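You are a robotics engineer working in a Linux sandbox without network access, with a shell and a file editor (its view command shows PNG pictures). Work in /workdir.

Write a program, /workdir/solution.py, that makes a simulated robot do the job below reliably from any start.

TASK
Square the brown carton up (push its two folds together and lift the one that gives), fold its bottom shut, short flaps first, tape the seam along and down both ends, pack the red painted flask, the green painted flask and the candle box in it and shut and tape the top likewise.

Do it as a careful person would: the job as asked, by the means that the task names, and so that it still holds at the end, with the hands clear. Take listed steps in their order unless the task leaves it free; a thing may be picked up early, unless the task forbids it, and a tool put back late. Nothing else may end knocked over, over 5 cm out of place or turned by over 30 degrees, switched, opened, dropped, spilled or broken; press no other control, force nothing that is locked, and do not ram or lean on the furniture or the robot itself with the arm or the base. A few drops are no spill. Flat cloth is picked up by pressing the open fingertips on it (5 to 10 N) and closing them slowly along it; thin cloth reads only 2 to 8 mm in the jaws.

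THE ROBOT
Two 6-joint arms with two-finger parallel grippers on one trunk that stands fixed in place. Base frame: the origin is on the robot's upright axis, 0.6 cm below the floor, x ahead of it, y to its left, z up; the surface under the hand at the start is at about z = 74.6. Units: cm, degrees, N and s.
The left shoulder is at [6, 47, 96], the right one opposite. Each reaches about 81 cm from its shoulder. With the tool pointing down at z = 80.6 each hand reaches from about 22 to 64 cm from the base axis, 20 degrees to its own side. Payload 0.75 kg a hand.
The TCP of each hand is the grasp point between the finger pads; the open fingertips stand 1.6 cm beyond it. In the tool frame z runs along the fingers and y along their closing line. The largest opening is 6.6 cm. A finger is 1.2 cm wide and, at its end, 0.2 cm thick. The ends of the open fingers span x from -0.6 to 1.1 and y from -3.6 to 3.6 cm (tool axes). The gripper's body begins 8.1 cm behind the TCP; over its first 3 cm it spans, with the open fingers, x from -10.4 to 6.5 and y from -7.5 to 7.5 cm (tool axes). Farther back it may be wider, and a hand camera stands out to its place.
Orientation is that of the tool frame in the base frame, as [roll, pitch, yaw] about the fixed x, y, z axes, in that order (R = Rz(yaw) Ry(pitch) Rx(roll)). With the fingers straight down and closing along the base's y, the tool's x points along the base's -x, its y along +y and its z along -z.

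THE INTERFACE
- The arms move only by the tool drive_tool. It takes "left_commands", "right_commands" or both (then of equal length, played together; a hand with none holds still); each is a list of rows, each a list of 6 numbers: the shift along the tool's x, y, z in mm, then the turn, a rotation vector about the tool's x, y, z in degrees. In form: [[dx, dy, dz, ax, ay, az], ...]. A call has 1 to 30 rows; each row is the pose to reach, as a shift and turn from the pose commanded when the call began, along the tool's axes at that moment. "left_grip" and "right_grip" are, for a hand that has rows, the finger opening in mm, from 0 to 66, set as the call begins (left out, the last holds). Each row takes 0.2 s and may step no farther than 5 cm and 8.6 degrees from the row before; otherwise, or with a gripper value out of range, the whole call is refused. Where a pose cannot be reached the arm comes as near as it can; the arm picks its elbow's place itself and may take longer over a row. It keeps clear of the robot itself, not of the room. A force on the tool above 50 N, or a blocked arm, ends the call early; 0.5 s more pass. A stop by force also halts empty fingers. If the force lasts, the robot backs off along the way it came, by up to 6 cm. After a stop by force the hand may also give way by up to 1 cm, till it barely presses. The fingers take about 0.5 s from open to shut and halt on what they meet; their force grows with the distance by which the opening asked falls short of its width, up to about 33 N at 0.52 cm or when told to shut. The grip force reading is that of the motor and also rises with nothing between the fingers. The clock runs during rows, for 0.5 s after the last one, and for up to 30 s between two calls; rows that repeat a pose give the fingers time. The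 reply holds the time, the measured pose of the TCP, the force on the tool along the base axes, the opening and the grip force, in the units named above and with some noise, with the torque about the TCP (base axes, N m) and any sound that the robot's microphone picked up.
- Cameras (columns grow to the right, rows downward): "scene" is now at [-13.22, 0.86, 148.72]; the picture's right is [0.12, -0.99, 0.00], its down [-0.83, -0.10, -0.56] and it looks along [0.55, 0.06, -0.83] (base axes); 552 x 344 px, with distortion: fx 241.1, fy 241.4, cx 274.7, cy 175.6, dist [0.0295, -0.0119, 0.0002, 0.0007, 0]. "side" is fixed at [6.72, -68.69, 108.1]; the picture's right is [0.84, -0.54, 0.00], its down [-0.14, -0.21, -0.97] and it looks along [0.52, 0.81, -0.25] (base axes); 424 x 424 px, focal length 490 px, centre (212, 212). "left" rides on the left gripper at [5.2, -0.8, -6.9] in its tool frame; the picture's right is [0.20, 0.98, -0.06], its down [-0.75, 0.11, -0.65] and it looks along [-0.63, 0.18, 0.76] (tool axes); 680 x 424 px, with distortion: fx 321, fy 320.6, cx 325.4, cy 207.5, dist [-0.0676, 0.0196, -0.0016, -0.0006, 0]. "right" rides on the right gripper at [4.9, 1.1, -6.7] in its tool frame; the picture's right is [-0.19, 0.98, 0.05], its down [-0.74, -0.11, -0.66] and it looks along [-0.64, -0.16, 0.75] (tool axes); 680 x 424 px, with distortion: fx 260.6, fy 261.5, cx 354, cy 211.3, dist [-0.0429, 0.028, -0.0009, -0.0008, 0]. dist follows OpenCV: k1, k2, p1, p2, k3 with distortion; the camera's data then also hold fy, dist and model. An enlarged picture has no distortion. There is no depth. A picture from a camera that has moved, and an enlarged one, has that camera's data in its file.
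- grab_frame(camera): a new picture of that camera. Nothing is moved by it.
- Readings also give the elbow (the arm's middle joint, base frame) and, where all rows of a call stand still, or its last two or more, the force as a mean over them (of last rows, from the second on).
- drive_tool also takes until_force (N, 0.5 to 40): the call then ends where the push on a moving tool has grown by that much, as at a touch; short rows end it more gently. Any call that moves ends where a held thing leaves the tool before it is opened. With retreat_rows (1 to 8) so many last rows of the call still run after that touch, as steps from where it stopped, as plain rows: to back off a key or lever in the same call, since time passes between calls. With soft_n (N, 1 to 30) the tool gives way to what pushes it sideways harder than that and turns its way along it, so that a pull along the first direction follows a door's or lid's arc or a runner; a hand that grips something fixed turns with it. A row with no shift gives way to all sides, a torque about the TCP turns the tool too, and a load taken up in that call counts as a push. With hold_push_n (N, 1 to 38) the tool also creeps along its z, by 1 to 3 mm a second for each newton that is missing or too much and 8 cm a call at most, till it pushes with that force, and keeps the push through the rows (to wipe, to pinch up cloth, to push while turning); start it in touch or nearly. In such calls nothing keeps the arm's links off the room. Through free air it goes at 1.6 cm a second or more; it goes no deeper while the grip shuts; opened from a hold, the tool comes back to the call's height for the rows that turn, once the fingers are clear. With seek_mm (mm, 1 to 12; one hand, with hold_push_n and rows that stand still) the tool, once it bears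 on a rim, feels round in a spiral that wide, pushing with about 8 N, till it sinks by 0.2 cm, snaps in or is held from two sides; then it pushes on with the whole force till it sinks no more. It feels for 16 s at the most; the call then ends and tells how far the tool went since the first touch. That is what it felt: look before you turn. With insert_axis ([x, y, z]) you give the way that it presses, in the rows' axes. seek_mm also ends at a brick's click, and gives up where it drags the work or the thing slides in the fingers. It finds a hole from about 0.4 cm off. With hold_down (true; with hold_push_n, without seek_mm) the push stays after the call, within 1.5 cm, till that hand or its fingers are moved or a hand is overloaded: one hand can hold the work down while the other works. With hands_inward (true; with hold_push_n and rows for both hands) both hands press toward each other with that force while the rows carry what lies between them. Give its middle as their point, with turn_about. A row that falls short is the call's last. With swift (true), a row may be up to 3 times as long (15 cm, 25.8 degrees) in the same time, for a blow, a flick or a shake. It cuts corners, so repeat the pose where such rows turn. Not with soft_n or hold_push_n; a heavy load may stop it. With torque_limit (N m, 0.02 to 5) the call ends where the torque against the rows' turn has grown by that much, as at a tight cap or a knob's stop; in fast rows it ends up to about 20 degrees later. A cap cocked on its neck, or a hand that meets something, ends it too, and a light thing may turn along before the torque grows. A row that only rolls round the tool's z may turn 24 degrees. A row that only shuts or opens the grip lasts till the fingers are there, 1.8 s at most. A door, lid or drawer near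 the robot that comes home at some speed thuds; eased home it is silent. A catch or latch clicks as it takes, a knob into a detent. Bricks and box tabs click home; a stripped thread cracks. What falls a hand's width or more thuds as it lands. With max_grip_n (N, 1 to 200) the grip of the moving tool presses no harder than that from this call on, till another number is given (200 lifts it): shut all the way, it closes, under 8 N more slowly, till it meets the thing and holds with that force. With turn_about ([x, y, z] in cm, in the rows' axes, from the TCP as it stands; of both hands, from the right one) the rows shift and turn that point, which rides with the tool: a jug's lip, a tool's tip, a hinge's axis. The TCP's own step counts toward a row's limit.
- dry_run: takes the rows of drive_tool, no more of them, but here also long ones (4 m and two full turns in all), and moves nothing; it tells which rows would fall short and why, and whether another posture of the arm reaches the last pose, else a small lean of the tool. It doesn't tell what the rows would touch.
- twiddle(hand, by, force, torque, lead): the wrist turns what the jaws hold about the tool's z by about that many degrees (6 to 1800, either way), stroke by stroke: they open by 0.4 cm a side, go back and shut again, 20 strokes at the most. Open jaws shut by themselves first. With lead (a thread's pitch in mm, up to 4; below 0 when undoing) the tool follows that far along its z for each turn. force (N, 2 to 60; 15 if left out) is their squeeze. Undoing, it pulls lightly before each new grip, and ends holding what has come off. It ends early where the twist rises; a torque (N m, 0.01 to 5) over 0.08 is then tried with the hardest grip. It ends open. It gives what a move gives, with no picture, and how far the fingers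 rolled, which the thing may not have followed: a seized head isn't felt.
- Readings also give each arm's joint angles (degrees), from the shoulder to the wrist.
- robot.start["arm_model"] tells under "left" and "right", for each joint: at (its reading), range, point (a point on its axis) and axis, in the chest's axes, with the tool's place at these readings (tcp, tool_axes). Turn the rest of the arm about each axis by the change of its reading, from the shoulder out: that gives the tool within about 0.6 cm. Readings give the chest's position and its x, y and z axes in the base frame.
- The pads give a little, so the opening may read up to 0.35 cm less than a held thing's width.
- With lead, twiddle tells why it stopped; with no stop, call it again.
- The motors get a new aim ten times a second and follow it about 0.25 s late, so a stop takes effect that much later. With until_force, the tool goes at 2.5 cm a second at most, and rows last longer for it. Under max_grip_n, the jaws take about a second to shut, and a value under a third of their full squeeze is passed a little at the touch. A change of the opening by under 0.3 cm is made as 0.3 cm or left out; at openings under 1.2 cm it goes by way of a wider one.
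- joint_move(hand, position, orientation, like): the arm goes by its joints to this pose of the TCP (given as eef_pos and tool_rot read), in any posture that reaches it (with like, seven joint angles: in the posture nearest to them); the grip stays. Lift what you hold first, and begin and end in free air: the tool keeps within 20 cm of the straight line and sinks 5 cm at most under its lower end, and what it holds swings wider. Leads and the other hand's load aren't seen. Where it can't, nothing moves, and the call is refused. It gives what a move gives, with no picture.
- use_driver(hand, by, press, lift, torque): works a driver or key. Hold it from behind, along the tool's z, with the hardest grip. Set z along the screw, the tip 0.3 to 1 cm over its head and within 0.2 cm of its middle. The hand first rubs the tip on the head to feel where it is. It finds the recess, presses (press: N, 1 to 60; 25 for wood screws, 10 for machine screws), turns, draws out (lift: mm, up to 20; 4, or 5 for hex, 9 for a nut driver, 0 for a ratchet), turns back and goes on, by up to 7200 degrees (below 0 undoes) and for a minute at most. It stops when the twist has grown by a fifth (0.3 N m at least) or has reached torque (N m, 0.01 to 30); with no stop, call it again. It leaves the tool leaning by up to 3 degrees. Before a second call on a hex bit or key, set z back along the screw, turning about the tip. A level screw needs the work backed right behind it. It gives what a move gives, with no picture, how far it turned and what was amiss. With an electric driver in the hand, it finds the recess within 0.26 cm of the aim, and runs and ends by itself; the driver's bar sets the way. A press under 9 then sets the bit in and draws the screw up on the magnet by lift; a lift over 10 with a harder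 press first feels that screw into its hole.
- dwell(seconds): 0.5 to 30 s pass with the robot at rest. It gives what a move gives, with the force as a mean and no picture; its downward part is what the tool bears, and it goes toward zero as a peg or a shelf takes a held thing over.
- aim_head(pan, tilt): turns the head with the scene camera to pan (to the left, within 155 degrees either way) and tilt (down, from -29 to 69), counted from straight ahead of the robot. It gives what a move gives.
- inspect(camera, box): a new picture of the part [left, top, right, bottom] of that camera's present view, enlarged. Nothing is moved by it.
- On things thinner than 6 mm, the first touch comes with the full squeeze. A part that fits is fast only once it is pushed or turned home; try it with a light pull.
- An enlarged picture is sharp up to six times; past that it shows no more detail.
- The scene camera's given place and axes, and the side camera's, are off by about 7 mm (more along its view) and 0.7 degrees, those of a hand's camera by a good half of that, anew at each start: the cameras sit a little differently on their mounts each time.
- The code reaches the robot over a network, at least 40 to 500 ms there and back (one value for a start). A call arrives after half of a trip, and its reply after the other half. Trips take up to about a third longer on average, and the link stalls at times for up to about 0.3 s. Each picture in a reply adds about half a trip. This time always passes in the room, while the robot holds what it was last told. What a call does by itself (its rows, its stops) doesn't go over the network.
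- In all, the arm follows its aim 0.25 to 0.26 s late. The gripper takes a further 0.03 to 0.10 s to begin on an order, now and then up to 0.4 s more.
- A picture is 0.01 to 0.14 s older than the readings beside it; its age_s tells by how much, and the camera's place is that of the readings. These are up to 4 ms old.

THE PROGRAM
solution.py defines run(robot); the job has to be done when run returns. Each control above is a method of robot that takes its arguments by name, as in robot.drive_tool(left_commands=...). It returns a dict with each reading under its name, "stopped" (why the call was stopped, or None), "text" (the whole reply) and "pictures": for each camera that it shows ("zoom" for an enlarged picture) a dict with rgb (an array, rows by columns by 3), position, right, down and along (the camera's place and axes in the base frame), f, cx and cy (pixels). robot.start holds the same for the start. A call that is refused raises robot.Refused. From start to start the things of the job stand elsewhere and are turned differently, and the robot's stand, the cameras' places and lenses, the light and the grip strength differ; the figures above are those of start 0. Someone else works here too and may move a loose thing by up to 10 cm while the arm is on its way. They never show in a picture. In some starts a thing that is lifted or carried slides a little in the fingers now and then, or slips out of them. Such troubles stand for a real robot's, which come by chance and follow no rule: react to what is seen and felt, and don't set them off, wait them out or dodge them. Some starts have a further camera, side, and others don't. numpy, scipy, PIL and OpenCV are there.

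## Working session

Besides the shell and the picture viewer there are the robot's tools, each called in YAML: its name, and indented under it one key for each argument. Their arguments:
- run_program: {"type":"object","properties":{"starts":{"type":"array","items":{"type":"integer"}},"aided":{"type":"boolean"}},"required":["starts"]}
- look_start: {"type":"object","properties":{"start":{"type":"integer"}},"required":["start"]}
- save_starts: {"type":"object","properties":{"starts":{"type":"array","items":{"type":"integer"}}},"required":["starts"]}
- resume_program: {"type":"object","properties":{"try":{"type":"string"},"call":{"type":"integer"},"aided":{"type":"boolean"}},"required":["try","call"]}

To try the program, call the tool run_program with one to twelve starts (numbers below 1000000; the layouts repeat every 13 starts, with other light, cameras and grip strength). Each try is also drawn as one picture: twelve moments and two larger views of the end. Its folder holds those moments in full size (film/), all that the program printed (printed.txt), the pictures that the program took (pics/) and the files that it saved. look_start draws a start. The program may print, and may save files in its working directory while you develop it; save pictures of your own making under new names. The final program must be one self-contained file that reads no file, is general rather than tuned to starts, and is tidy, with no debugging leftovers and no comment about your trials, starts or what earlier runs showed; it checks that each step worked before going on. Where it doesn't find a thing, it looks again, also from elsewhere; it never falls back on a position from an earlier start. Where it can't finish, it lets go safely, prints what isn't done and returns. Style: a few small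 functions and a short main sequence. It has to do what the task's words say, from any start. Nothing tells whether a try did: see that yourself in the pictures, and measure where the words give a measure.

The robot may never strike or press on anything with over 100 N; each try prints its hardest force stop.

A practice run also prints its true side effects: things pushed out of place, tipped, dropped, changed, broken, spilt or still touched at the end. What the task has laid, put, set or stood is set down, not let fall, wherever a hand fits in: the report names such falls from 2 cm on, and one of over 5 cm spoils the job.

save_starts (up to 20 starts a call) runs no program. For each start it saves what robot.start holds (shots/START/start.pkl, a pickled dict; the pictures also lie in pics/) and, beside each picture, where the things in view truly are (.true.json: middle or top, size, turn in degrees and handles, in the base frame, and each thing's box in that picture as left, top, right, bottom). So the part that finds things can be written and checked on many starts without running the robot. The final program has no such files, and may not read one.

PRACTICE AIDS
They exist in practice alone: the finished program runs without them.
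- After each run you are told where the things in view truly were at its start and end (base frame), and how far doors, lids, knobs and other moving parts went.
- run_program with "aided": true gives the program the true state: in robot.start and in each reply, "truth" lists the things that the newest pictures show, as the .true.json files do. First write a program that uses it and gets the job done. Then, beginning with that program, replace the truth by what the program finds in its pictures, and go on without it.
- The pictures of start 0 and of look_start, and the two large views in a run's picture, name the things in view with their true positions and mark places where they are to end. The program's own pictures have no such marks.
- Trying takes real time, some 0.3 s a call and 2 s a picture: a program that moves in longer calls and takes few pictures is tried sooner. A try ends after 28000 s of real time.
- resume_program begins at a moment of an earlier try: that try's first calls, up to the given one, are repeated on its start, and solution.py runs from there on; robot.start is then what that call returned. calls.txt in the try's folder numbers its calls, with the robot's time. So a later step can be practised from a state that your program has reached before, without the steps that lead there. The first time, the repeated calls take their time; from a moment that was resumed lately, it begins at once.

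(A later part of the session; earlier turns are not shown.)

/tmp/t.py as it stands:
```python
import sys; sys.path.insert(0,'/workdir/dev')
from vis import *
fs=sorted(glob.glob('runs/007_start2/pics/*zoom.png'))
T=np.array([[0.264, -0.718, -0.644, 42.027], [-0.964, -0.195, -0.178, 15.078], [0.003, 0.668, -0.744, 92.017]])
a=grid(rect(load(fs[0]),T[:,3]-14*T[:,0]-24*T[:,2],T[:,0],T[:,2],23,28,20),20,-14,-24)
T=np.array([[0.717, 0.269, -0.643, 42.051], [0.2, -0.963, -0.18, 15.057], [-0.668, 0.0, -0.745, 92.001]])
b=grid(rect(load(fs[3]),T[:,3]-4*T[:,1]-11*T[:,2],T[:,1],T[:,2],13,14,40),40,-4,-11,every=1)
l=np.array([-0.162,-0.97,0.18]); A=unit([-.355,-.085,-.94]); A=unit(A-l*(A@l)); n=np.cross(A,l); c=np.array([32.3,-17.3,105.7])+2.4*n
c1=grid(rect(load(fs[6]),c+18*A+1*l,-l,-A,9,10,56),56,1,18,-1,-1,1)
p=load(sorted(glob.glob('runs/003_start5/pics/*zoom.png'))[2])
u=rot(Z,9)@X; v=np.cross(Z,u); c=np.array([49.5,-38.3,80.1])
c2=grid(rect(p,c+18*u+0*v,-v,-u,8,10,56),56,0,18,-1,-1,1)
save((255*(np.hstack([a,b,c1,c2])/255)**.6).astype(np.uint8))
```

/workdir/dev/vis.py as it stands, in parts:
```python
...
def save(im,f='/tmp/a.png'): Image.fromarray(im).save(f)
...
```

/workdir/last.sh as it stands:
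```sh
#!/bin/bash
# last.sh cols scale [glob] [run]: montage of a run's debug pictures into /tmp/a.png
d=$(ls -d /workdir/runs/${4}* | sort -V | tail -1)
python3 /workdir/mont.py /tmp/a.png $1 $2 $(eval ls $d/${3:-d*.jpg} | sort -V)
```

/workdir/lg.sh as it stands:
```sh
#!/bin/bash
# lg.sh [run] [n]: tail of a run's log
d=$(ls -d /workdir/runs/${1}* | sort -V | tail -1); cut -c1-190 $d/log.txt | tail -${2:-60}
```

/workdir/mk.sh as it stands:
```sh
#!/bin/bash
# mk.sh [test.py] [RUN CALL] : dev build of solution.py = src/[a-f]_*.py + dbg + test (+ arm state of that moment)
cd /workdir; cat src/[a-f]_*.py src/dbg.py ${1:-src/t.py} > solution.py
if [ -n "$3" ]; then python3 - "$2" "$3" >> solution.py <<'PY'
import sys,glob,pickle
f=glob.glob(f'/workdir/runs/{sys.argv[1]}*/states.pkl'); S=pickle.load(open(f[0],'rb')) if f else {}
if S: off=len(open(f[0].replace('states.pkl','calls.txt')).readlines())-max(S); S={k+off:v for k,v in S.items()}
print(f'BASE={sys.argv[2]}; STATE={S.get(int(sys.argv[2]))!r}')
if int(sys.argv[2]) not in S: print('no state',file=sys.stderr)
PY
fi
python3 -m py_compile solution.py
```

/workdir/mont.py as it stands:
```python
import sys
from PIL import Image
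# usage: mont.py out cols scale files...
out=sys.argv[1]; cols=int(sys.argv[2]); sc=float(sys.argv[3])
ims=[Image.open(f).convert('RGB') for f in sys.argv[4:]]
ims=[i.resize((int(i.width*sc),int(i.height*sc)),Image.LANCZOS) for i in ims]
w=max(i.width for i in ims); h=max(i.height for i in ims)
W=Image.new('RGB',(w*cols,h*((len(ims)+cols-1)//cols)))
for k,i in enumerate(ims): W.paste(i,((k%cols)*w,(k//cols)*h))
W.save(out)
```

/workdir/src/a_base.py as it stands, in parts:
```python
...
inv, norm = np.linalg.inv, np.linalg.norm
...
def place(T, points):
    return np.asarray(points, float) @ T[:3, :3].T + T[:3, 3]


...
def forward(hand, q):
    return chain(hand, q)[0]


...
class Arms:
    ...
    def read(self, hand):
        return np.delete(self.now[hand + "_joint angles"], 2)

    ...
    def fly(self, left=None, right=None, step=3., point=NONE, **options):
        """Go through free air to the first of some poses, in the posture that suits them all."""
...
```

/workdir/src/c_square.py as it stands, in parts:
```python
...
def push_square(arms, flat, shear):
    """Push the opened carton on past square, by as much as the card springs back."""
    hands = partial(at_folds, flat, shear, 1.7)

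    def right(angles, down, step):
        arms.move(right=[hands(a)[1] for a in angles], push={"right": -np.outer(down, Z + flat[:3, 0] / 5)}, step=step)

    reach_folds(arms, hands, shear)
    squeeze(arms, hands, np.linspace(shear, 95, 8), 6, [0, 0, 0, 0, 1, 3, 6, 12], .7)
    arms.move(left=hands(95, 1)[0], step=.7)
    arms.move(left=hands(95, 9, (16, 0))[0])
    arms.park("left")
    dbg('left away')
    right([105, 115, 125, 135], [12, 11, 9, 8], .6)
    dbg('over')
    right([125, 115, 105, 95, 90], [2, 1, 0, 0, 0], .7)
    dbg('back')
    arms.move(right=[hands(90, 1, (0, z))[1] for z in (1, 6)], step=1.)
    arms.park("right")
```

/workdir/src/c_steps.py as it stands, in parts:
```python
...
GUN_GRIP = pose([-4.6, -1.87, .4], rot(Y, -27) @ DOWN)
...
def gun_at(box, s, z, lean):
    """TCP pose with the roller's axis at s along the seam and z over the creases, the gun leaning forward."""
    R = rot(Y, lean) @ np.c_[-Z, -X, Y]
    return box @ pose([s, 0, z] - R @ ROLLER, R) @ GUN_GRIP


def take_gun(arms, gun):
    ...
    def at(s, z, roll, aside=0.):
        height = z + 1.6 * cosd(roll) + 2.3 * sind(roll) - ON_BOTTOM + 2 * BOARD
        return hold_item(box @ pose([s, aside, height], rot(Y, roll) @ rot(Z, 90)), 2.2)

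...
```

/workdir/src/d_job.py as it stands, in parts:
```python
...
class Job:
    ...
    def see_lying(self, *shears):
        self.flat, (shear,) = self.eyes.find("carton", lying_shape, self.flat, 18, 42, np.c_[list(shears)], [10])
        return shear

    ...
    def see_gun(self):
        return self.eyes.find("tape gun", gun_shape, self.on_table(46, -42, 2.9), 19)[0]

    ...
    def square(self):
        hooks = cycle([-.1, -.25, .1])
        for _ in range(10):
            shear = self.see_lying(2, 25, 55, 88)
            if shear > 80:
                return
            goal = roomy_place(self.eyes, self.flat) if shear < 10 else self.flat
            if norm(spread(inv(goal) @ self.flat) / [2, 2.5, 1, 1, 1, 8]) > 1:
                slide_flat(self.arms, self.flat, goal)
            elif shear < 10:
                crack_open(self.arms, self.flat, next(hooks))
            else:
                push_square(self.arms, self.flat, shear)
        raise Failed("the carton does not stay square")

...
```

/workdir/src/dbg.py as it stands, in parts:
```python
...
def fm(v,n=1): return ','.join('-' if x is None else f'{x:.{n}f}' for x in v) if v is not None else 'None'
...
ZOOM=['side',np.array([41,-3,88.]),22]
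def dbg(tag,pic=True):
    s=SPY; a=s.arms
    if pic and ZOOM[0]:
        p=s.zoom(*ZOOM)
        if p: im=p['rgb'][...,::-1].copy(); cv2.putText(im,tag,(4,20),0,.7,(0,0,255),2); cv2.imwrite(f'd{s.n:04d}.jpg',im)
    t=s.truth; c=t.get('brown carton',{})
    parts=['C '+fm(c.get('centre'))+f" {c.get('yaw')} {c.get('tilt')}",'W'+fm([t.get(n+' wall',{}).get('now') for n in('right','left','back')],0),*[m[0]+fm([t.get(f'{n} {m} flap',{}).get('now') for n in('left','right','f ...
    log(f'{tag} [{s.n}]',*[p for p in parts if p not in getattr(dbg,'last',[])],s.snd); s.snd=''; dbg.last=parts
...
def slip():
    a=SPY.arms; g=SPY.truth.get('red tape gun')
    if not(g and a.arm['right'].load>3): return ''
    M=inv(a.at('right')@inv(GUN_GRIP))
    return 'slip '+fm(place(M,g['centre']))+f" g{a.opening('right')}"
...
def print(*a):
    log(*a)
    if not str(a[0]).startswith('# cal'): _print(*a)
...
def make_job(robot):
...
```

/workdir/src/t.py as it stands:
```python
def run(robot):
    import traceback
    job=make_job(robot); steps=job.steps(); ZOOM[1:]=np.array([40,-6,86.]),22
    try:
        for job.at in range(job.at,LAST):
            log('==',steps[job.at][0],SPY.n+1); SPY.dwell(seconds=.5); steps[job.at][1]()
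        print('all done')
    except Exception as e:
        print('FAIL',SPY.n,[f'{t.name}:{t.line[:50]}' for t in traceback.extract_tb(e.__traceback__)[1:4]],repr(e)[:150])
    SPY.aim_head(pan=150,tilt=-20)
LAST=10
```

View /tmp/a.png

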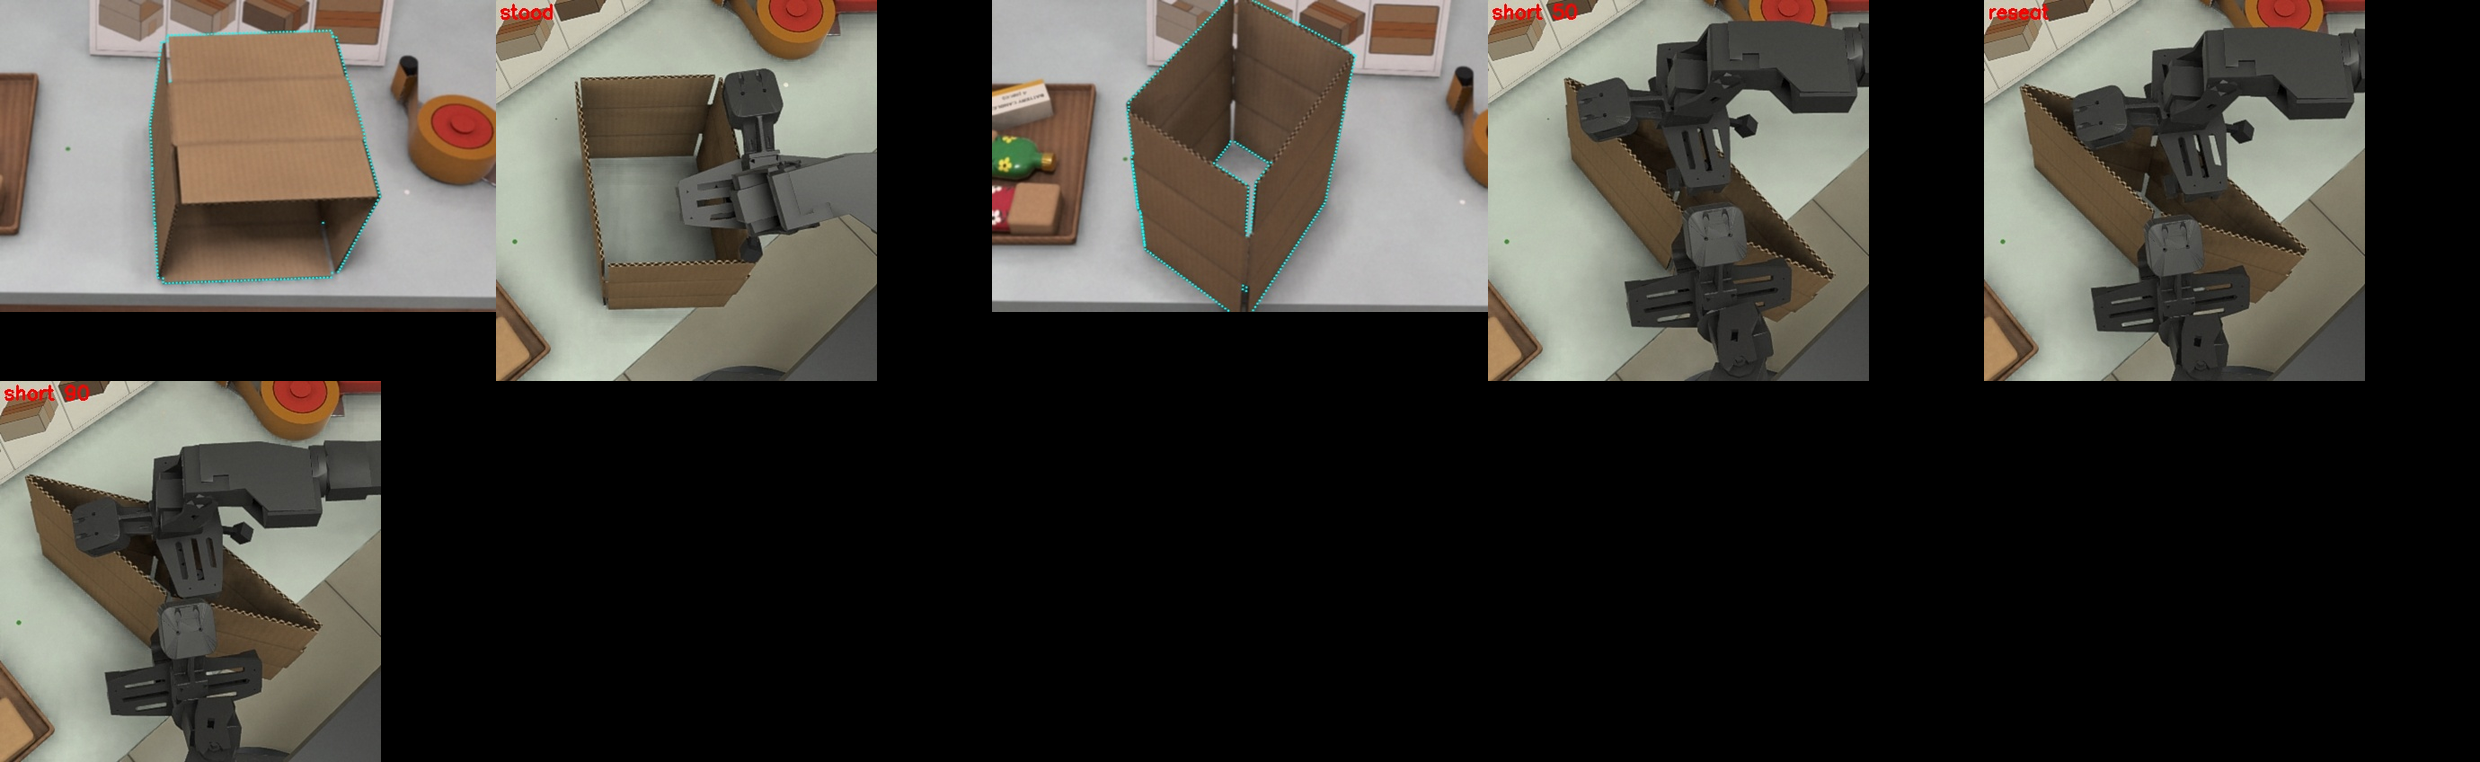

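```bash
cd /workdir; for r in 018 019; do echo == $r; sed -n '/^def run/,$p' runs/$r*/solution.py | cut -c1-170 | head -24; cut -c1-120 runs/$r*/printed.txt | tail -14; done
```

```text
== 018
def run(robot):
    b=Bot(robot,DQ2)
    c=np.array([45.2,-2.1,74.9]); u=-Y; v=X
    P=lambda a,bb,z: c+a*u+bb*v+z*Z
    RL=lambda a:aim(u*sind(a)-Z*cosd(a),-v); RR=lambda a:aim(-u*sind(a)-Z*cosd(a),-v)
    assume(b,'right',tip(P(9.75,0,13.45),RR(0))); assume(b,'left',tip(P(-11,0,2.35),RL(38)))
    def look(tag,pic=True):
        b.show(tag,['right']); b.zoom('side',P(-3,0,8),18); b.state(tag)
    b.move(left=[tip(P(-12.5,0,2.35),RL(38)),tip(P(-17,0,8),RL(38)),tip(P(-28,0,18),RL(38))],step=1); look('left away')
    for a in(105,120,135):
        b.move(right=tip(P(8.5+15*cosd(a),0,15*sind(a)-.5),RR(0)),step=.7); look(a)
    for a in(120,105,90):
        b.move(right=tip(P(8.5+15*cosd(a),0,15*sind(a)+.5),RR(0)),step=.7); look(a)
    b.move(right=shift(b.cmd['right'],5*Z)); look('rel')
    b.note(robot.dwell(seconds=20)); look('20s')
  LIMIT right 48,65,14,1,100,-43 48,60,23,1,96,-44
135 r p 45.1,-1.6,87.6 e -0.1,-1.6,1.0 F -3,-6,18 g 5.04
135 C 44.9,-1.8,75.1 -86.0 0 W 135,45,135 bot 0,-0,1,0 top 0,-0,0,0
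  LIMIT right 50,67,14,1,98,-42 50,67,14,1,98,-42
120 r p 45.1,-2.9,89.5 e -0.1,0.2,-0.5 F 6,6,0 g 5.0
120 C 44.6,-1.8,75.1 -86.0 0 W 127,53,127 bot 0,-0,1,0 top 0,-0,0,0
105 r p 45.1,-6.5,90.9 e -0.1,0.2,-0.6 F 13,12,2 g 5.0
105 C 44.6,-1.4,75.1 -88.0 0 W 111,69,111 bot 0,-0,1,0 top 0,-0,0,0
90 r p 45.3,-10.4,91.7 e 0.1,0.2,-0.3 F 10,9,4 g 5.0
90 C 44.6,-1.4,75.1 -88.0 0 W 96,84,96 bot 0,-0,1,0 top 0,-0,0,0
rel r p 45.3,-10.6,95.8 e 0.1,-0.0,-1.2 F -2,-2,-3 g 5.0
rel C 44.6,-1.4,75.1 -88.0 0 W 83,97,83 bot 0,-0,1,0 top 0,-0,0,0
20s r p 45.3,-10.6,96.0 e 0.1,0.0,-1.0 F -2,-2,-4 g 5.0
20s C 44.6,-1.4,75.1 -88.0 0 W 83,97,83 bot 0,-0,1,0 top 0,-0,0,0
== 019
def run(robot):
    b=Bot(robot,DQ2); table=74.9
    C,th=where(b); u=C[:3,0]; v=C[:3,1]; c=C[:3,3]; o=c-7.5*cosd(th)*u; o[2]=table
    def top(a,dz): return tip(o+u*(8.5+15*cosd(a))+Z*(.72+15*sind(a)+dz),lean(-u,20))
    b.jm('right',top(th,3))
    b.move(right=top(th,-1.2),step=.7)
    b.move(right=[top(a,-1.2 if a<125 else -.3) for a in(95,105,115,125,135,141)],step=.7); b.grab('scene'); b.state('over'); b.show('',['right'])
    b.move(right=[top(a,.3) for a in(130,120,110,100,90)]+[top(90,4)],step=1)
    C,th=where(b); b.state('rel'); u=C[:3,0]; c=C[:3,3]
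    quarter(b,c,-u,10.4,np.array([44,-8,table+12.2]),Y,1,table)
    b.zoom('side',[44,-8,87],20); b.state('end')
over C 45.4,-0.4,75.1 -89.0 0 W 135,45,135 bot 0,-0,1,0 top 0,-0,0,0
 r p 45.3,1.1,87.9 e 0.8,-0.1,1.6 F -9,-10,13 g 5.04
rel C 44.5,-1.6,75.1 -88.0 0 W 89,91,89 bot -,-0,1,0 top 0,-0,0,0
sq l p 44.3,10.0,83.2 e 0.9,1.1,-0.4 F -4,8,3 g 5.51
sq r p 45.3,-14.0,83.0 e 1.1,-1.4,-0.6 F -4,-9,3 g 5.51
up l p 44.9,3.0,91.6 e 0.2,0.2,-0.1 F -10,7,1 g 5.51
up r p 44.9,-18.9,91.5 e 0.1,-0.1,-0.2 F -8,-2,1 g 5.51
up C 29.6,-4.6,87.1 -64.0 90 W 63,117,63 bot 0,0,1,0 top 0,-0,2,0
down l p 44.9,2.9,87.6 e 0.1,0.1,-0.2 F 2,-1,3 g 5.51
down r p 44.9,-19.0,87.6 e 0.1,-0.2,-0.3 F 2,0,2 g 5.51
down C 29.4,-5.4,87.1 -64.0 90 W 66,114,66 bot 0,0,1,0 top 0,-0,2,0
end C 29.3,-5.4,87.1 -64.0 90 W 67,113,67 bot 0,0,1,0 top 0,-0,2,0
```

```bash
cd /workdir; python3 - <<'E'
s=open('src/c_square.py').read()
s=s.replace("""    dbg('over')
    right([125""","""    arms.robot.dwell(seconds=5)
    right([125""")
s=s.replace("    dbg('left away')\n","").replace("    dbg('back')\n","")
open('src/c_square.py','w').write(s)
E
cat > src/t9.py <<'E'
def run(robot):
    job=make_job(robot); a=job.arms; ZOOM[0]=None
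    for i in range(4):
        s=job.see_lying(12,88); print(s)
        if i<3: push_square(a,job.flat,min(s,88))
    SPY.aim_head(pan=150,tilt=-20)
E
./mk.sh src/t9.py 073 99
```

```text
(no output)
```

resume_program:
  try: "073_start8"
  call: 99

```text
start 8: the program ran to its end; ended at 346 s after 49 calls; force stops 0; side effects: none; picture: runs/078_start8/film.png
truly, at the start (base frame, cm): brown carton middle [47.0, -7.4, 74.0], turned -95.0 degrees; red painted flask middle [42.3, 24.7, 76.0], turned 86.0 degrees; brown carton inside top [43.0, -7.0, 81.7], turned -95.0 degrees; green painted flask middle [50.5, 26.2, 76.0], turned -99.0 degrees; candle box middle [59.6, 25.7, 75.9], turned 111.0 degrees; brown carton left bottom flap middle [39.2, -4.2, 74.7], turned to 0.0 degrees (shut 90.0, open 0.0); brown carton front bottom flap middle [38.6, -6.7, 74.0], turned to 0.0 degrees (shut 90.0, open 0.0); brown carton back bottom flap middle [37.4, -21.6, 74.9], turned to 0.0 degrees (shut 90.0, open 0.0); brown carton left wall middle [47.2, -4.9, 74.7], turned to 2.0 degrees (shut 90.0, open 0.0); order tray middle [51.3, 25.8, 74.7], turned -90.0 degrees; brown carton back wall middle [45.7, -22.3, 74.9], turned to 178.0 degrees (shut 90.0, open 0.0); brown carton left top flap middle [55.2, -5.6, 74.7], turned to 0.0 degrees (shut 90.0, open 0.0); brown carton front top flap middle [55.3, -8.1, 74.0], turned to 0.0 degrees (shut 90.0, open 0.0); brown carton back top flap middle [54.1, -23.0, 74.9], turned to 0.0 degrees (shut 90.0, open 0.0); red tape gun middle [49.1, -42.2, 76.8], turned 50.0 degrees
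truly, at the end (base frame, cm): brown carton middle [44.2, -11.2, 74.0], turned -88.0 degrees; red painted flask middle [42.3, 24.7, 76.0], turned 86.0 degrees; brown carton inside top [40.2, -11.3, 81.7], turned -88.0 degrees; green painted flask middle [50.5, 26.2, 76.0], turned -99.0 degrees; candle box middle [59.6, 25.7, 75.9], turned 111.0 degrees; brown carton right bottom flap middle [36.6, -21.3, 81.7], turned to -0.0 degrees (shut 90.0, open 0.0); brown carton right wall middle [44.6, -21.0, 81.7], turned to 92.8 degrees (shut 90.0, open 0.0); brown carton back bottom flap middle [35.8, -10.7, 89.4], turned to 0.4 degrees (shut 90.0, open 0.0); red tape gun middle [49.1, -42.2, 76.8], turned 50.0 degrees; brown carton back wall middle [44.2, -10.4, 89.4], turned to 87.2 degrees (shut 90.0, open 0.0); brown carton right top flap middle [52.5, -20.7, 81.7], turned to 0.0 degrees (shut 90.0, open 0.0); brown carton back top flap middle [52.6, -10.1, 89.4], turned to 0.0 degrees (shut 90.0, open 0.0); order tray middle [51.3, 25.8, 74.7], turned -90.0 degrees; brown carton front bottom flap middle [35.8, -11.5, 74.0], turned to 0.2 degrees (shut 90.0, open 0.0)
truly, parts that move: brown carton left bottom flap turns from 90 (shut) to 0 (open) degrees: 0 at the start, 0 to 0.4 on the way, 0.4 at the end; brown carton front bottom flap turns from 90 (shut) to 0 (open) degrees: 0 at the start, 0 to 0.2 on the way, 0.2 at the end; brown carton back bottom flap turns from 90 (shut) to 0 (open) degrees: 0 at the start, 0 to 0.4 on the way, 0.4 at the end; brown carton left wall turns from 90 (shut) to 0 (open) degrees: 2 at the start, 2 to 135 on the way, 92.8 at the end; brown carton back wall turns from 90 (shut) to 0 (open) degrees: 178 at the start, 45 to 178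 on the way, 87.2 at the end; brown carton left top flap turns from 90 (shut) to 0 (open) degrees: 0 at the start, 0 to 0 on the way, 0 at the end; brown carton front top flap turns from 90 (shut) to 0 (open) degrees: 0 at the start, 0 to 0.7 on the way, 0.7 at the end; brown carton back top flap turns from 90 (shut) to 0 (open) degrees: 0 at the start, 0 to 0 on the way, 0 at the end
11.457469241526063
91.82743993520685
92.49452445679317
92.74996163882615
```

```bash
cd /workdir; sed -i 's/if shear > 80:/if shear > 87:/' src/d_job.py; tail -1 runs/078_start8/calls.txt; ./mk.sh src/t.py 078 148
```

```text
148 345.8 s aim_head
```

resume_program:
  try: "078_start8"
  call: 148
  aided: true

```text
start 8: the program ran to its end; ended at 542 s after 90 calls; force stops 0; side effects: carton back bottom is still touched; carton front bottom is still touched; tape gun is still touched; picture: runs/079_start8/film.png
truly, at the start (base frame, cm): brown carton middle [47.0, -7.4, 74.0], turned -95.0 degrees; red painted flask middle [42.3, 24.7, 76.0], turned 86.0 degrees; brown carton inside top [43.0, -7.0, 81.7], turned -95.0 degrees; green painted flask middle [50.5, 26.2, 76.0], turned -99.0 degrees; candle box middle [59.6, 25.7, 75.9], turned 111.0 degrees; brown carton left bottom flap middle [39.2, -4.2, 74.7], turned to 0.0 degrees (shut 90.0, open 0.0); brown carton front bottom flap middle [38.6, -6.7, 74.0], turned to 0.0 degrees (shut 90.0, open 0.0); brown carton back bottom flap middle [37.4, -21.6, 74.9], turned to 0.0 degrees (shut 90.0, open 0.0); brown carton left wall middle [47.2, -4.9, 74.7], turned to 2.0 degrees (shut 90.0, open 0.0); order tray middle [51.3, 25.8, 74.7], turned -90.0 degrees; brown carton back wall middle [45.7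, -22.3, 74.9], turned to 178.0 degrees (shut 90.0, open 0.0); brown carton left top flap middle [55.2, -5.6, 74.7], turned to 0.0 degrees (shut 90.0, open 0.0); brown carton front top flap middle [55.3, -8.1, 74.0], turned to 0.0 degrees (shut 90.0, open 0.0); brown carton back top flap middle [54.1, -23.0, 74.9], turned to 0.0 degrees (shut 90.0, open 0.0); red tape gun middle [49.1, -42.2, 76.8], turned 50.0 degrees
truly, at the end (base frame, cm): brown carton middle [45.3, 2.8, 86.0], turned 148.0 degrees; red painted flask middle [42.3, 24.7, 76.0], turned 86.0 degrees; brown carton inside top [41.3, -3.8, 90.0], turned 148.0 degrees; green painted flask middle [50.5, 26.2, 76.0], turned -99.0 degrees; candle box middle [59.6, 25.7, 75.9], turned 111.0 degrees; brown carton right bottom flap middle [35.9, -0.4, 90.2], turned to 90.0 degrees (shut 90.0, open 0.0); brown carton right wall middle [32.7, 1.6, 86.0], turned to 90.3 degrees (shut 90.0, open 0.0); brown carton front bottom flap middle [43.3, -0.5, 90.5], turned to 90.3 degrees (shut 90.0, open 0.0); brown carton back bottom flap middle [39.3, -7.1, 90.5], turned to 90.3 degrees (shut 90.0, open 0.0); red tape gun middle [63.6, -14.5, 96.3], turned 116.0 degrees; brown carton back wall middle [37.3, -10.3, 86.0], turned to 89.7 degrees (shut 90.0, open 0.0); brown carton left bottom flap middle [46.7, -7.2, 90.2], turned to 90.0 degrees (shut 90.0, open 0.0); brown carton right top flap middle [32.7, 1.6, 78.0], turned to 0.0 degrees (shut 90.0, open 0.0); brown carton front top flap middle [45.3, 2.8, 77.6], turned to -0.8 degrees (shut 90.0, open 0.0); brown carton back top flap middle [37.3, -10.3, 77.6], turned to 1.0 degrees (shut 90.0, open 0.0); brown carton left wall middle [50.0, -9.2, 86.0], turned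 to 90.3 degrees (shut 90.0, open 0.0)
truly, parts that move: brown carton left bottom flap turns from 90 (shut) to 0 (open) degrees: 0 at the start, 0 to 95.6 on the way, 90 at the end; brown carton front bottom flap turns from 90 (shut) to 0 (open) degrees: 0 at the start, -0.2 to 90.3 on the way, 90.3 at the end; brown carton back bottom flap turns from 90 (shut) to 0 (open) degrees: 0 at the start, -1.8 to 90.3 on the way, 90.3 at the end; brown carton left wall turns from 90 (shut) to 0 (open) degrees: 2 at the start, 2 to 135 on the way, 90.3 at the end; brown carton back wall turns from 90 (shut) to 0 (open) degrees: 178 at the start, 45 to 178 on the way, 89.7 at the end; brown carton left top flap turns from 90 (shut) to 0 (open) degrees: 0 at the start, 0 to 0 on the way, 0 at the end; brown carton front top flap turns from 90 (shut) to 0 (open) degrees: 0 at the start, -3.2 to 0.7 on the way, -0.8 at the end; brown carton back top flap turns from 90 (shut) to 0 (open) degrees: 0 at the start, 0 to 3.4 on the way, 1 at the end
FAIL 237 ['shut:tape_seam(self.arms, self.box)', 'tape_seam:felt = roll_tape(arms, felt, -X, (-end, foot, back', 'roll_tape:raise Failed("the tape did not stick")'] Failed('the tape did not stick')
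```

```bash
cd /workdir; ./lg.sh "" 120
```

```text
== square it up 152
# carton [154] 44.1,-18.6,74.7 -88 (92.94) s0.65
== stand it up 155
# carton [157] 44.1,-18.6,74.7 -88 (92.93) s0.65
stood [166] C 46.2,2.6,86.1 147.0 89 W90,90,90 b0,0,0,0 t0,0,1,0 l-0.0,-0.0,0.3 r0.1,0.0,-0.1  
== shut and tape the bottom 170
# box [172] 41.8,-3.7,90.8 147 (91,-1,2,-2) s0.86
short 50 [176] C 46.6,2.1,86.0 146.0 90 W89,89,91 b50,47,0,0 l-0.2,-0.3,-0.4 r0.1,-0.2,-0.4 
reseat [180] C 45.6,2.9,86.0 148.0 90 W90,90,90 b49,103,0,0 l-0.1,0.2,-0.6 r-0.5,0.3,-0.4 
short 90 [182] C 45.5,2.9,86.0 148.0 90 W89,89,91 b92,103,0,0 r-0.4,0.3,-0.3 
long 1 [188] C 45.5,2.8,86.0 147.0 90 W90,90,90 b94,88,62,0 t0,0,0,0 l0.0,-0.2,-0.1 r-0.3,0.0,-0.6 
long 1 flat [197] C 45.4,2.9,86.0 148.0 90 b96,90,90,0 l-0.0,-0.1,-0.3 r-0.3,-0.0,-0.7 
both flat [203] C 45.2,2.5,86.0 148.0 90 b90,90,90,90 t0,0,-3,3 l-0.2,-0.4,-0.3 r-0.1,0.1,0.1 
over [207] C 45.3,2.7,86.0 148.0 90 b90,90,53,90 t0,0,-1,2 l0.1,-0.1,-0.2 r-0.1,0.1,0.2 
straddle [210] C 45.3,2.8,86.0 148.0 90 b90,90,90,90 t0,0,-1,1 l-0.3,-0.2,-0.1 
# box [214] 40.9,-3.5,90.8 148 (91,90,90,90) s0.83
# tape gun [216] 48.5,-42.1,77.0 49 () s0.87
roll -11.6,0.4,-30.0 0 miss 1.0,-0.1,0.6 F 4.0 [227] l-0.4,-0.1,-0.1 r-0.8,0.6,0.6 slip 0.4,0.8,-1.2 g2.17 
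roll -11.6,0.4,-30.0 0 miss 1.0,0.1,0.0 F 4.9 [230] l-0.3,-0.2,-0.1 r-0.9,0.4,0.0 slip 0.4,1.0,-1.2 g2.21 
roll -11.6,0.4,-30.0 1.3 miss 0.9,0.0,0.2 F 4.0 [233] r-0.8,0.5,0.2 slip 0.4,0.9,-1.2 g2.19 
roll -11.6,0.4,-30.0 -1.3 miss 1.1,-0.0,0.0 F 3.9 [236] r-0.9,0.6,0.0 slip 0.3,1.0,-1.2 g2.21 
FAIL 237 ['shut:tape_seam(self.arms, self.box)', 'tape_seam:felt = roll_tape(arms, felt, -X, (-end, foot, back', 'roll_tape:raise Failed("the tape did not stick")'] Failed('the tape did not 
```

```bash
cd /workdir; grep -h "^roll" runs/066*/printed.txt runs/059*/printed.txt | sed -E 's/ C .* slip/ slip/' | cut -c1-140; ./last.sh 4 .9 'd02{27,30}.jpg'; cp /tmp/a.png /tmp/b.png; python3 mont.py /tmp/a.png 3 1 runs/079*/d0227.jpg runs/079*/d0216s.jpg runs/066*/d0346.jpg
```

```text
roll -11.6,0.4,-28.0 0 miss 0.5,0.1,0.3 F 4.5 [346] slip 0.4,-0.0,-0.1 g2.2  rip, snap, rip, rip
roll -5.4,1.4,-15.0 0 miss 0.2,-0.0,0.0 F 1.2 [350] l-0.5,-0.3,-0.2 r-0.1,0.1,0.0 slip 0.4,-0.1,0.1 g2.2  rip, rip
roll -2.6,1.4,-15.0 0 miss 0.1,0.0,0.1 F 1.2 [351] r-0.1,0.0,0.1 slip 0.4,-0.2,0.0 g2.2  rip
roll 0.3,1.4,-15.0 0 miss -0.0,-0.0,0.0 F 1.5 [352] r0.0,-0.0,0.0 slip 0.5,-0.2,0.0 g2.2  rip
roll 3.0,1.4,-15.0 0 miss 0.2,-0.1,0.0 F 1.2 [357] slip 0.4,-0.1,0.0 g2.2  rip
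roll 5.8,1.4,-15.0 0 miss 0.3,-0.0,0.0 F 0.8 [358] r-0.3,0.2,0.0 slip 0.4,-0.1,0.1 g2.2  rip
roll 8.5,1.4,-15.0 0 miss 0.2,0.1,-0.0 F 1.0 [359] r-0.2,0.0,-0.0 slip 0.4,-0.2,0.0 g2.2  rip
roll 11.6,-5.3,60.0 0 miss -0.8,0.1,0.7 F -4.2 [369] l0.2,0.3,-0.3 r0.6,-0.5,0.7 slip 0.5,-0.1,-0.1 g2.2  rip, rip, snap, rip
roll -11.6,0.4,-45.0 0 miss 0.1,0.2,-0.3 F 4.8 [122] slip 0.4,-0.2,-0.1 g2.2  rip, rip
roll -5.3,1.4,-15.0 2.4 miss 0.3,-0.1,0.1 F 1.4 [126] r-0.2,0.2,0.1 slip 0.4,-0.1,0.1 g2.2 
roll -5.3,1.4,-15.0 2 miss 0.2,-0.1,0.1 F 1.1 [129] slip 0.5,-0.2,0.1 g2.2 
roll -5.3,1.4,-15.0 1.6 miss 0.2,0.1,0.0 F 1.5 [132] r-0.2,0.0,0.0 slip 0.4,-0.3,0.1 g2.2 
roll -5.3,1.4,-15.0 1.2 miss 0.3,-0.1,0.0 F 1.2 [135] r-0.2,0.3,0.0 slip 0.4,-0.3,-0.0 g2.2  rip, rip
roll -2.3,1.4,-15.0 -2.4 miss 0.4,-0.0,0.0 F 1.1 [136] l-0.4,-0.2,-0.4 r-0.3,0.2,0.0 slip 0.4,-0.2,0.0 g2.2 
roll -2.3,1.4,-15.0 -2 miss 0.2,-0.1,0.0 F 1.1 [139] r-0.1,0.1,0.0 slip 0.5,-0.2,0.1 g2.2 
roll -2.3,1.4,-15.0 -1.6 miss 0.3,0.1,0.1 F 1.1 [142] l-0.4,-0.1,-0.4 r-0.3,0.1,0.1 slip 0.5,-0.1,0.1 g2.2  rip
roll 0.7,1.4,-15.0 0 miss 0.3,0.1,0.0 F 0.9 [143] r-0.4,0.1,0.0 slip 0.5,-0.2,0.1 g2.2  rip
roll 3.6,1.4,-15.0 0 miss 0.3,0.1,-0.0 F 1.0 [148] l-0.2,-0.0,0.2 r-0.3,0.0,-0.0  rip
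roll 6.6,1.4,-15.0 0 miss 0.3,0.2,-0.0 F 0.7 [149] slip 0.4,-0.1,0.1 g2.2  rip
roll 9.5,1.4,-15.0 0 miss 0.7,0.2,-0.1 F 0.5 [150] slip 0.4,-0.2,0.1 g2.2  rip
roll 11.6,-5.3,60.0 0 miss -0.4,0.1,0.5 F -4.6 [161] t0,0,-,0 l-0.2,0.0,-0.2 r0.3,-0.3,0.5 slip 0.5,-0.1,0.0 g2.2  rip, ripls: cannot access '/workdir/runs/079_start8/d0227.jpg': No such file or directory
ls: cannot access '/workdir/runs/079_start8/d0230.jpg': No such file or directory
Traceback (most recent call last):
  File "/workdir/mont.py", line 7, in <module>
    w=max(i.width for i in ims); h=max(i.height for i in ims)
ValueError: max() iterable argument is empty
Traceback (most recent call last):
  File "/workdir/mont.py", line 5, in <module>
    ims=[Image.open(f).convert('RGB') for f in sys.argv[4:]]
         ~~~~~~~~~~^^^
FileNotFoundError: [Errno 2] No such file or directory: 'runs/079*/d0227.jpg'
```

View /tmp/a.png

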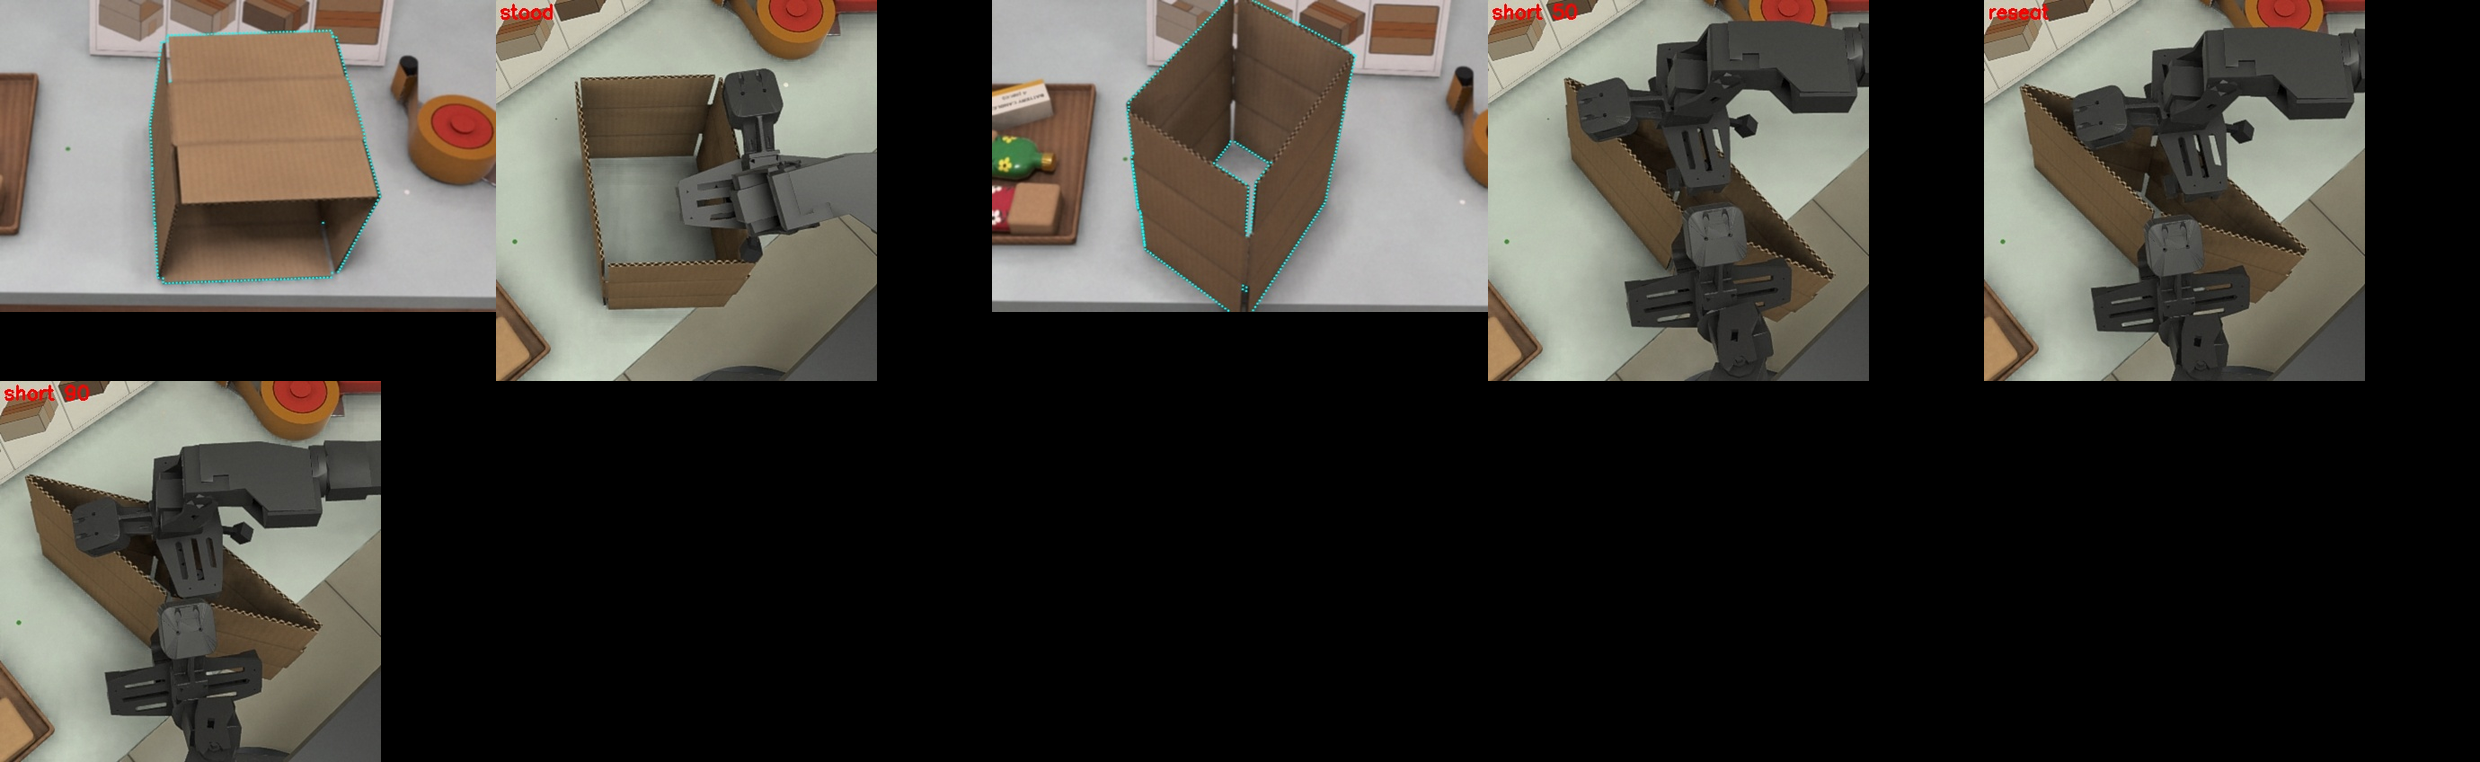

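```bash
cd /workdir; cat > mont.py <<'E'
import sys,os
from PIL import Image
out,cols,sc=sys.argv[1],int(sys.argv[2]),float(sys.argv[3])
Image.new('RGB',(8,8)).save(out)
ims=[Image.open(f).convert('RGB') for f in sys.argv[4:] if os.path.exists(f)]
ims=[i.resize((int(i.width*sc),int(i.height*sc)),Image.LANCZOS) for i in ims]
w=max(i.width for i in ims); h=max(i.height for i in ims); cols=min(cols,len(ims))
M=Image.new('RGB',(w*cols,h*-(-len(ims)//cols)))
for k,i in enumerate(ims): M.paste(i,(k%cols*w,k//cols*h))
M.thumbnail((1500,1000),Image.LANCZOS); M.save(out)
E
sed -n '210,228p' runs/079_start8/calls.txt | tr '\n' ';'
cat > src/t9.py <<'E'
def gunlook(tag):
    a=SPY.arms; G=a.at('right')@inv(GUN_GRIP)
    for c in('side','scene'):
        ZOOM[:]=c,G[:3,3],17; dbg(tag)
    p=SPY.grab_frame(camera='right')['pictures']['right']; cv2.imwrite(f'd{SPY.n:04d}.jpg',p['rgb'][...,::-1])
    g=SPY.truth['red tape gun']; print(tag,slip(),{k:v for k,v in g.items() if k not in('name','box')},fm(G[:3,0],2),fm(G[:3,2],2))
    print(fm(place(inv(forward('right',a.read('right'))),p['position'])))
def run(robot):
    job=make_job(robot); a=job.arms
    take_gun(a,job.see_gun()); gunlook('lifted')
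    a.fly(right=gun_at(job.box,-14.5,5,-15),step=2.); gunlook('hover')
    SPY.aim_head(pan=150,tilt=-20)
E
./mk.sh src/t9.py 079 214
```

```text
210 475.7 s inspect;211 479.0 s drive_tool;212 483.9 s drive_tool;213 484.0 s inspect;214 484.9 s inspect;215 485.3 s inspect;216 485.8 s inspect;217 488.8 s drive_tool;218 490.5 s drive_tool;219 492.0 s drive_tool;220 493.8 s drive_tool;221 495.5 s drive_tool;222 498.9 s drive_tool;223 505.6 s drive_tool;224 506.9 s drive_tool;225 510.7 s drive_tool;226 512.2 s drive_tool;227 515.2 s drive_tool;228 517.9 s drive_tool;
```

resume_program:
  try: "079_start8"
  call: 214
  aided: true

```text
start 8: the program ran to its end; ended at 514 s after 21 calls; force stops 0; side effects: carton back bottom is still touched; carton front bottom is still touched; tape gun is still touched; picture: runs/080_start8/film.png
truly, at the start (base frame, cm): brown carton middle [47.0, -7.4, 74.0], turned -95.0 degrees; red painted flask middle [42.3, 24.7, 76.0], turned 86.0 degrees; brown carton inside top [43.0, -7.0, 81.7], turned -95.0 degrees; green painted flask middle [50.5, 26.2, 76.0], turned -99.0 degrees; candle box middle [59.6, 25.7, 75.9], turned 111.0 degrees; brown carton left bottom flap middle [39.2, -4.2, 74.7], turned to 0.0 degrees (shut 90.0, open 0.0); brown carton front bottom flap middle [38.6, -6.7, 74.0], turned to 0.0 degrees (shut 90.0, open 0.0); brown carton back bottom flap middle [37.4, -21.6, 74.9], turned to 0.0 degrees (shut 90.0, open 0.0); brown carton left wall middle [47.2, -4.9, 74.7], turned to 2.0 degrees (shut 90.0, open 0.0); order tray middle [51.3, 25.8, 74.7], turned -90.0 degrees; brown carton back wall middle [45.7, -22.3, 74.9], turned to 178.0 degrees (shut 90.0, open 0.0);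 brown carton left top flap middle [55.2, -5.6, 74.7], turned to 0.0 degrees (shut 90.0, open 0.0); brown carton front top flap middle [55.3, -8.1, 74.0], turned to 0.0 degrees (shut 90.0, open 0.0); brown carton back top flap middle [54.1, -23.0, 74.9], turned to 0.0 degrees (shut 90.0, open 0.0); red tape gun middle [49.1, -42.2, 76.8], turned 50.0 degrees
truly, at the end (base frame, cm): brown carton middle [45.1, 3.1, 86.0], turned 149.0 degrees; red painted flask middle [42.3, 24.7, 76.0], turned 86.0 degrees; brown carton inside top [41.2, -3.5, 90.0], turned 149.0 degrees; green painted flask middle [50.5, 26.2, 76.0], turned -99.0 degrees; candle box middle [59.6, 25.7, 75.9], turned 111.0 degrees; brown carton right bottom flap middle [35.8, -0.2, 90.2], turned to 90.0 degrees (shut 90.0, open 0.0); brown carton right wall middle [32.4, 1.7, 86.0], turned to 90.2 degrees (shut 90.0, open 0.0); brown carton front bottom flap middle [43.2, -0.1, 90.5], turned to 90.3 degrees (shut 90.0, open 0.0); brown carton back bottom flap middle [39.3, -6.8, 90.5], turned to 90.3 degrees (shut 90.0, open 0.0); red tape gun middle [62.5, -15.7, 108.0], turned 102.0 degrees; brown carton back wall middle [37.3, -10.1, 86.0], turned to 89.8 degrees (shut 90.0, open 0.0); brown carton left bottom flap middle [46.7, -6.8, 90.2], turned to 90.0 degrees (shut 90.0, open 0.0); brown carton right top flap middle [32.5, 1.7, 78.0], turned to 0.0 degrees (shut 90.0, open 0.0); brown carton front top flap middle [45.1, 3.1, 77.6], turned to -0.1 degrees (shut 90.0, open 0.0); brown carton back top flap middle [37.4, -10.1, 77.6], turned to 0.3 degrees (shut 90.0, open 0.0); brown carton left wall middle [50.0, -8.7, 86.0], turned to 90.2 degrees (shut 90.0, open 0.0)
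truly, parts that move: brown carton left bottom flap turns from 90 (shut) to 0 (open) degrees: 0 at the start, 0 to 94.8 on the way, 90 at the end; brown carton front bottom flap turns from 90 (shut) to 0 (open) degrees: 0 at the start, -0.8 to 90.3 on the way, 90.3 at the end; brown carton back bottom flap turns from 90 (shut) to 0 (open) degrees: 0 at the start, -2.1 to 90.3 on the way, 90.3 at the end; brown carton left wall turns from 90 (shut) to 0 (open) degrees: 2 at the start, 2 to 92.8 on the way, 90.2 at the end; brown carton back wall turns from 90 (shut) to 0 (open) degrees: 178 at the start, 87.2 to 178 on the way, 89.8 at the end; brown carton left top flap turns from 90 (shut) to 0 (open) degrees: 0 at the start, 0 to 0 on the way, -0 at the end; brown carton front top flap turns from 90 (shut) to 0 (open) degrees: 0 at the start, -2.9 to 0.7 on the way, -0.1 at the end; brown carton back top flap turns from 90 (shut) to 0 (open) degrees: 0 at the start, -0.1 to 3.1 on the way, 0.3 at the end
lifted slip 0.8,-0.8,-1.4 g2.17 {'centre': [49.8, -42.1, 105.8], 'size': [30.7, 12.5, 5.8], 'yaw': 49.0, 'tilt': 14, 'foot_top_z': [99.1, 112.5], 'handles': [[45.1, -50.0, 108.2]]} 0.66,0.75,-0.00 -0.01,0.01,1.00
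4.4,1.8,-6.9
hover slip 0.9,0.8,-1.0 g2.17 {'centre': [62.5, -15.7, 108.0], 'size': [30.7, 12.5, 5.8], 'yaw': 102.0, 'tilt': 104, 'foot_top_z': [91.4, 124.7], 'handles': [[61.8, -18.0, 117.2]]} -0.20,0.14,-0.97 -0.54,-0.84,-0.01
4.4,1.8,-6.8
```

```bash
cd /workdir; ./last.sh 3 .7 'd0???.jpg'
```

```text
(no output)
```

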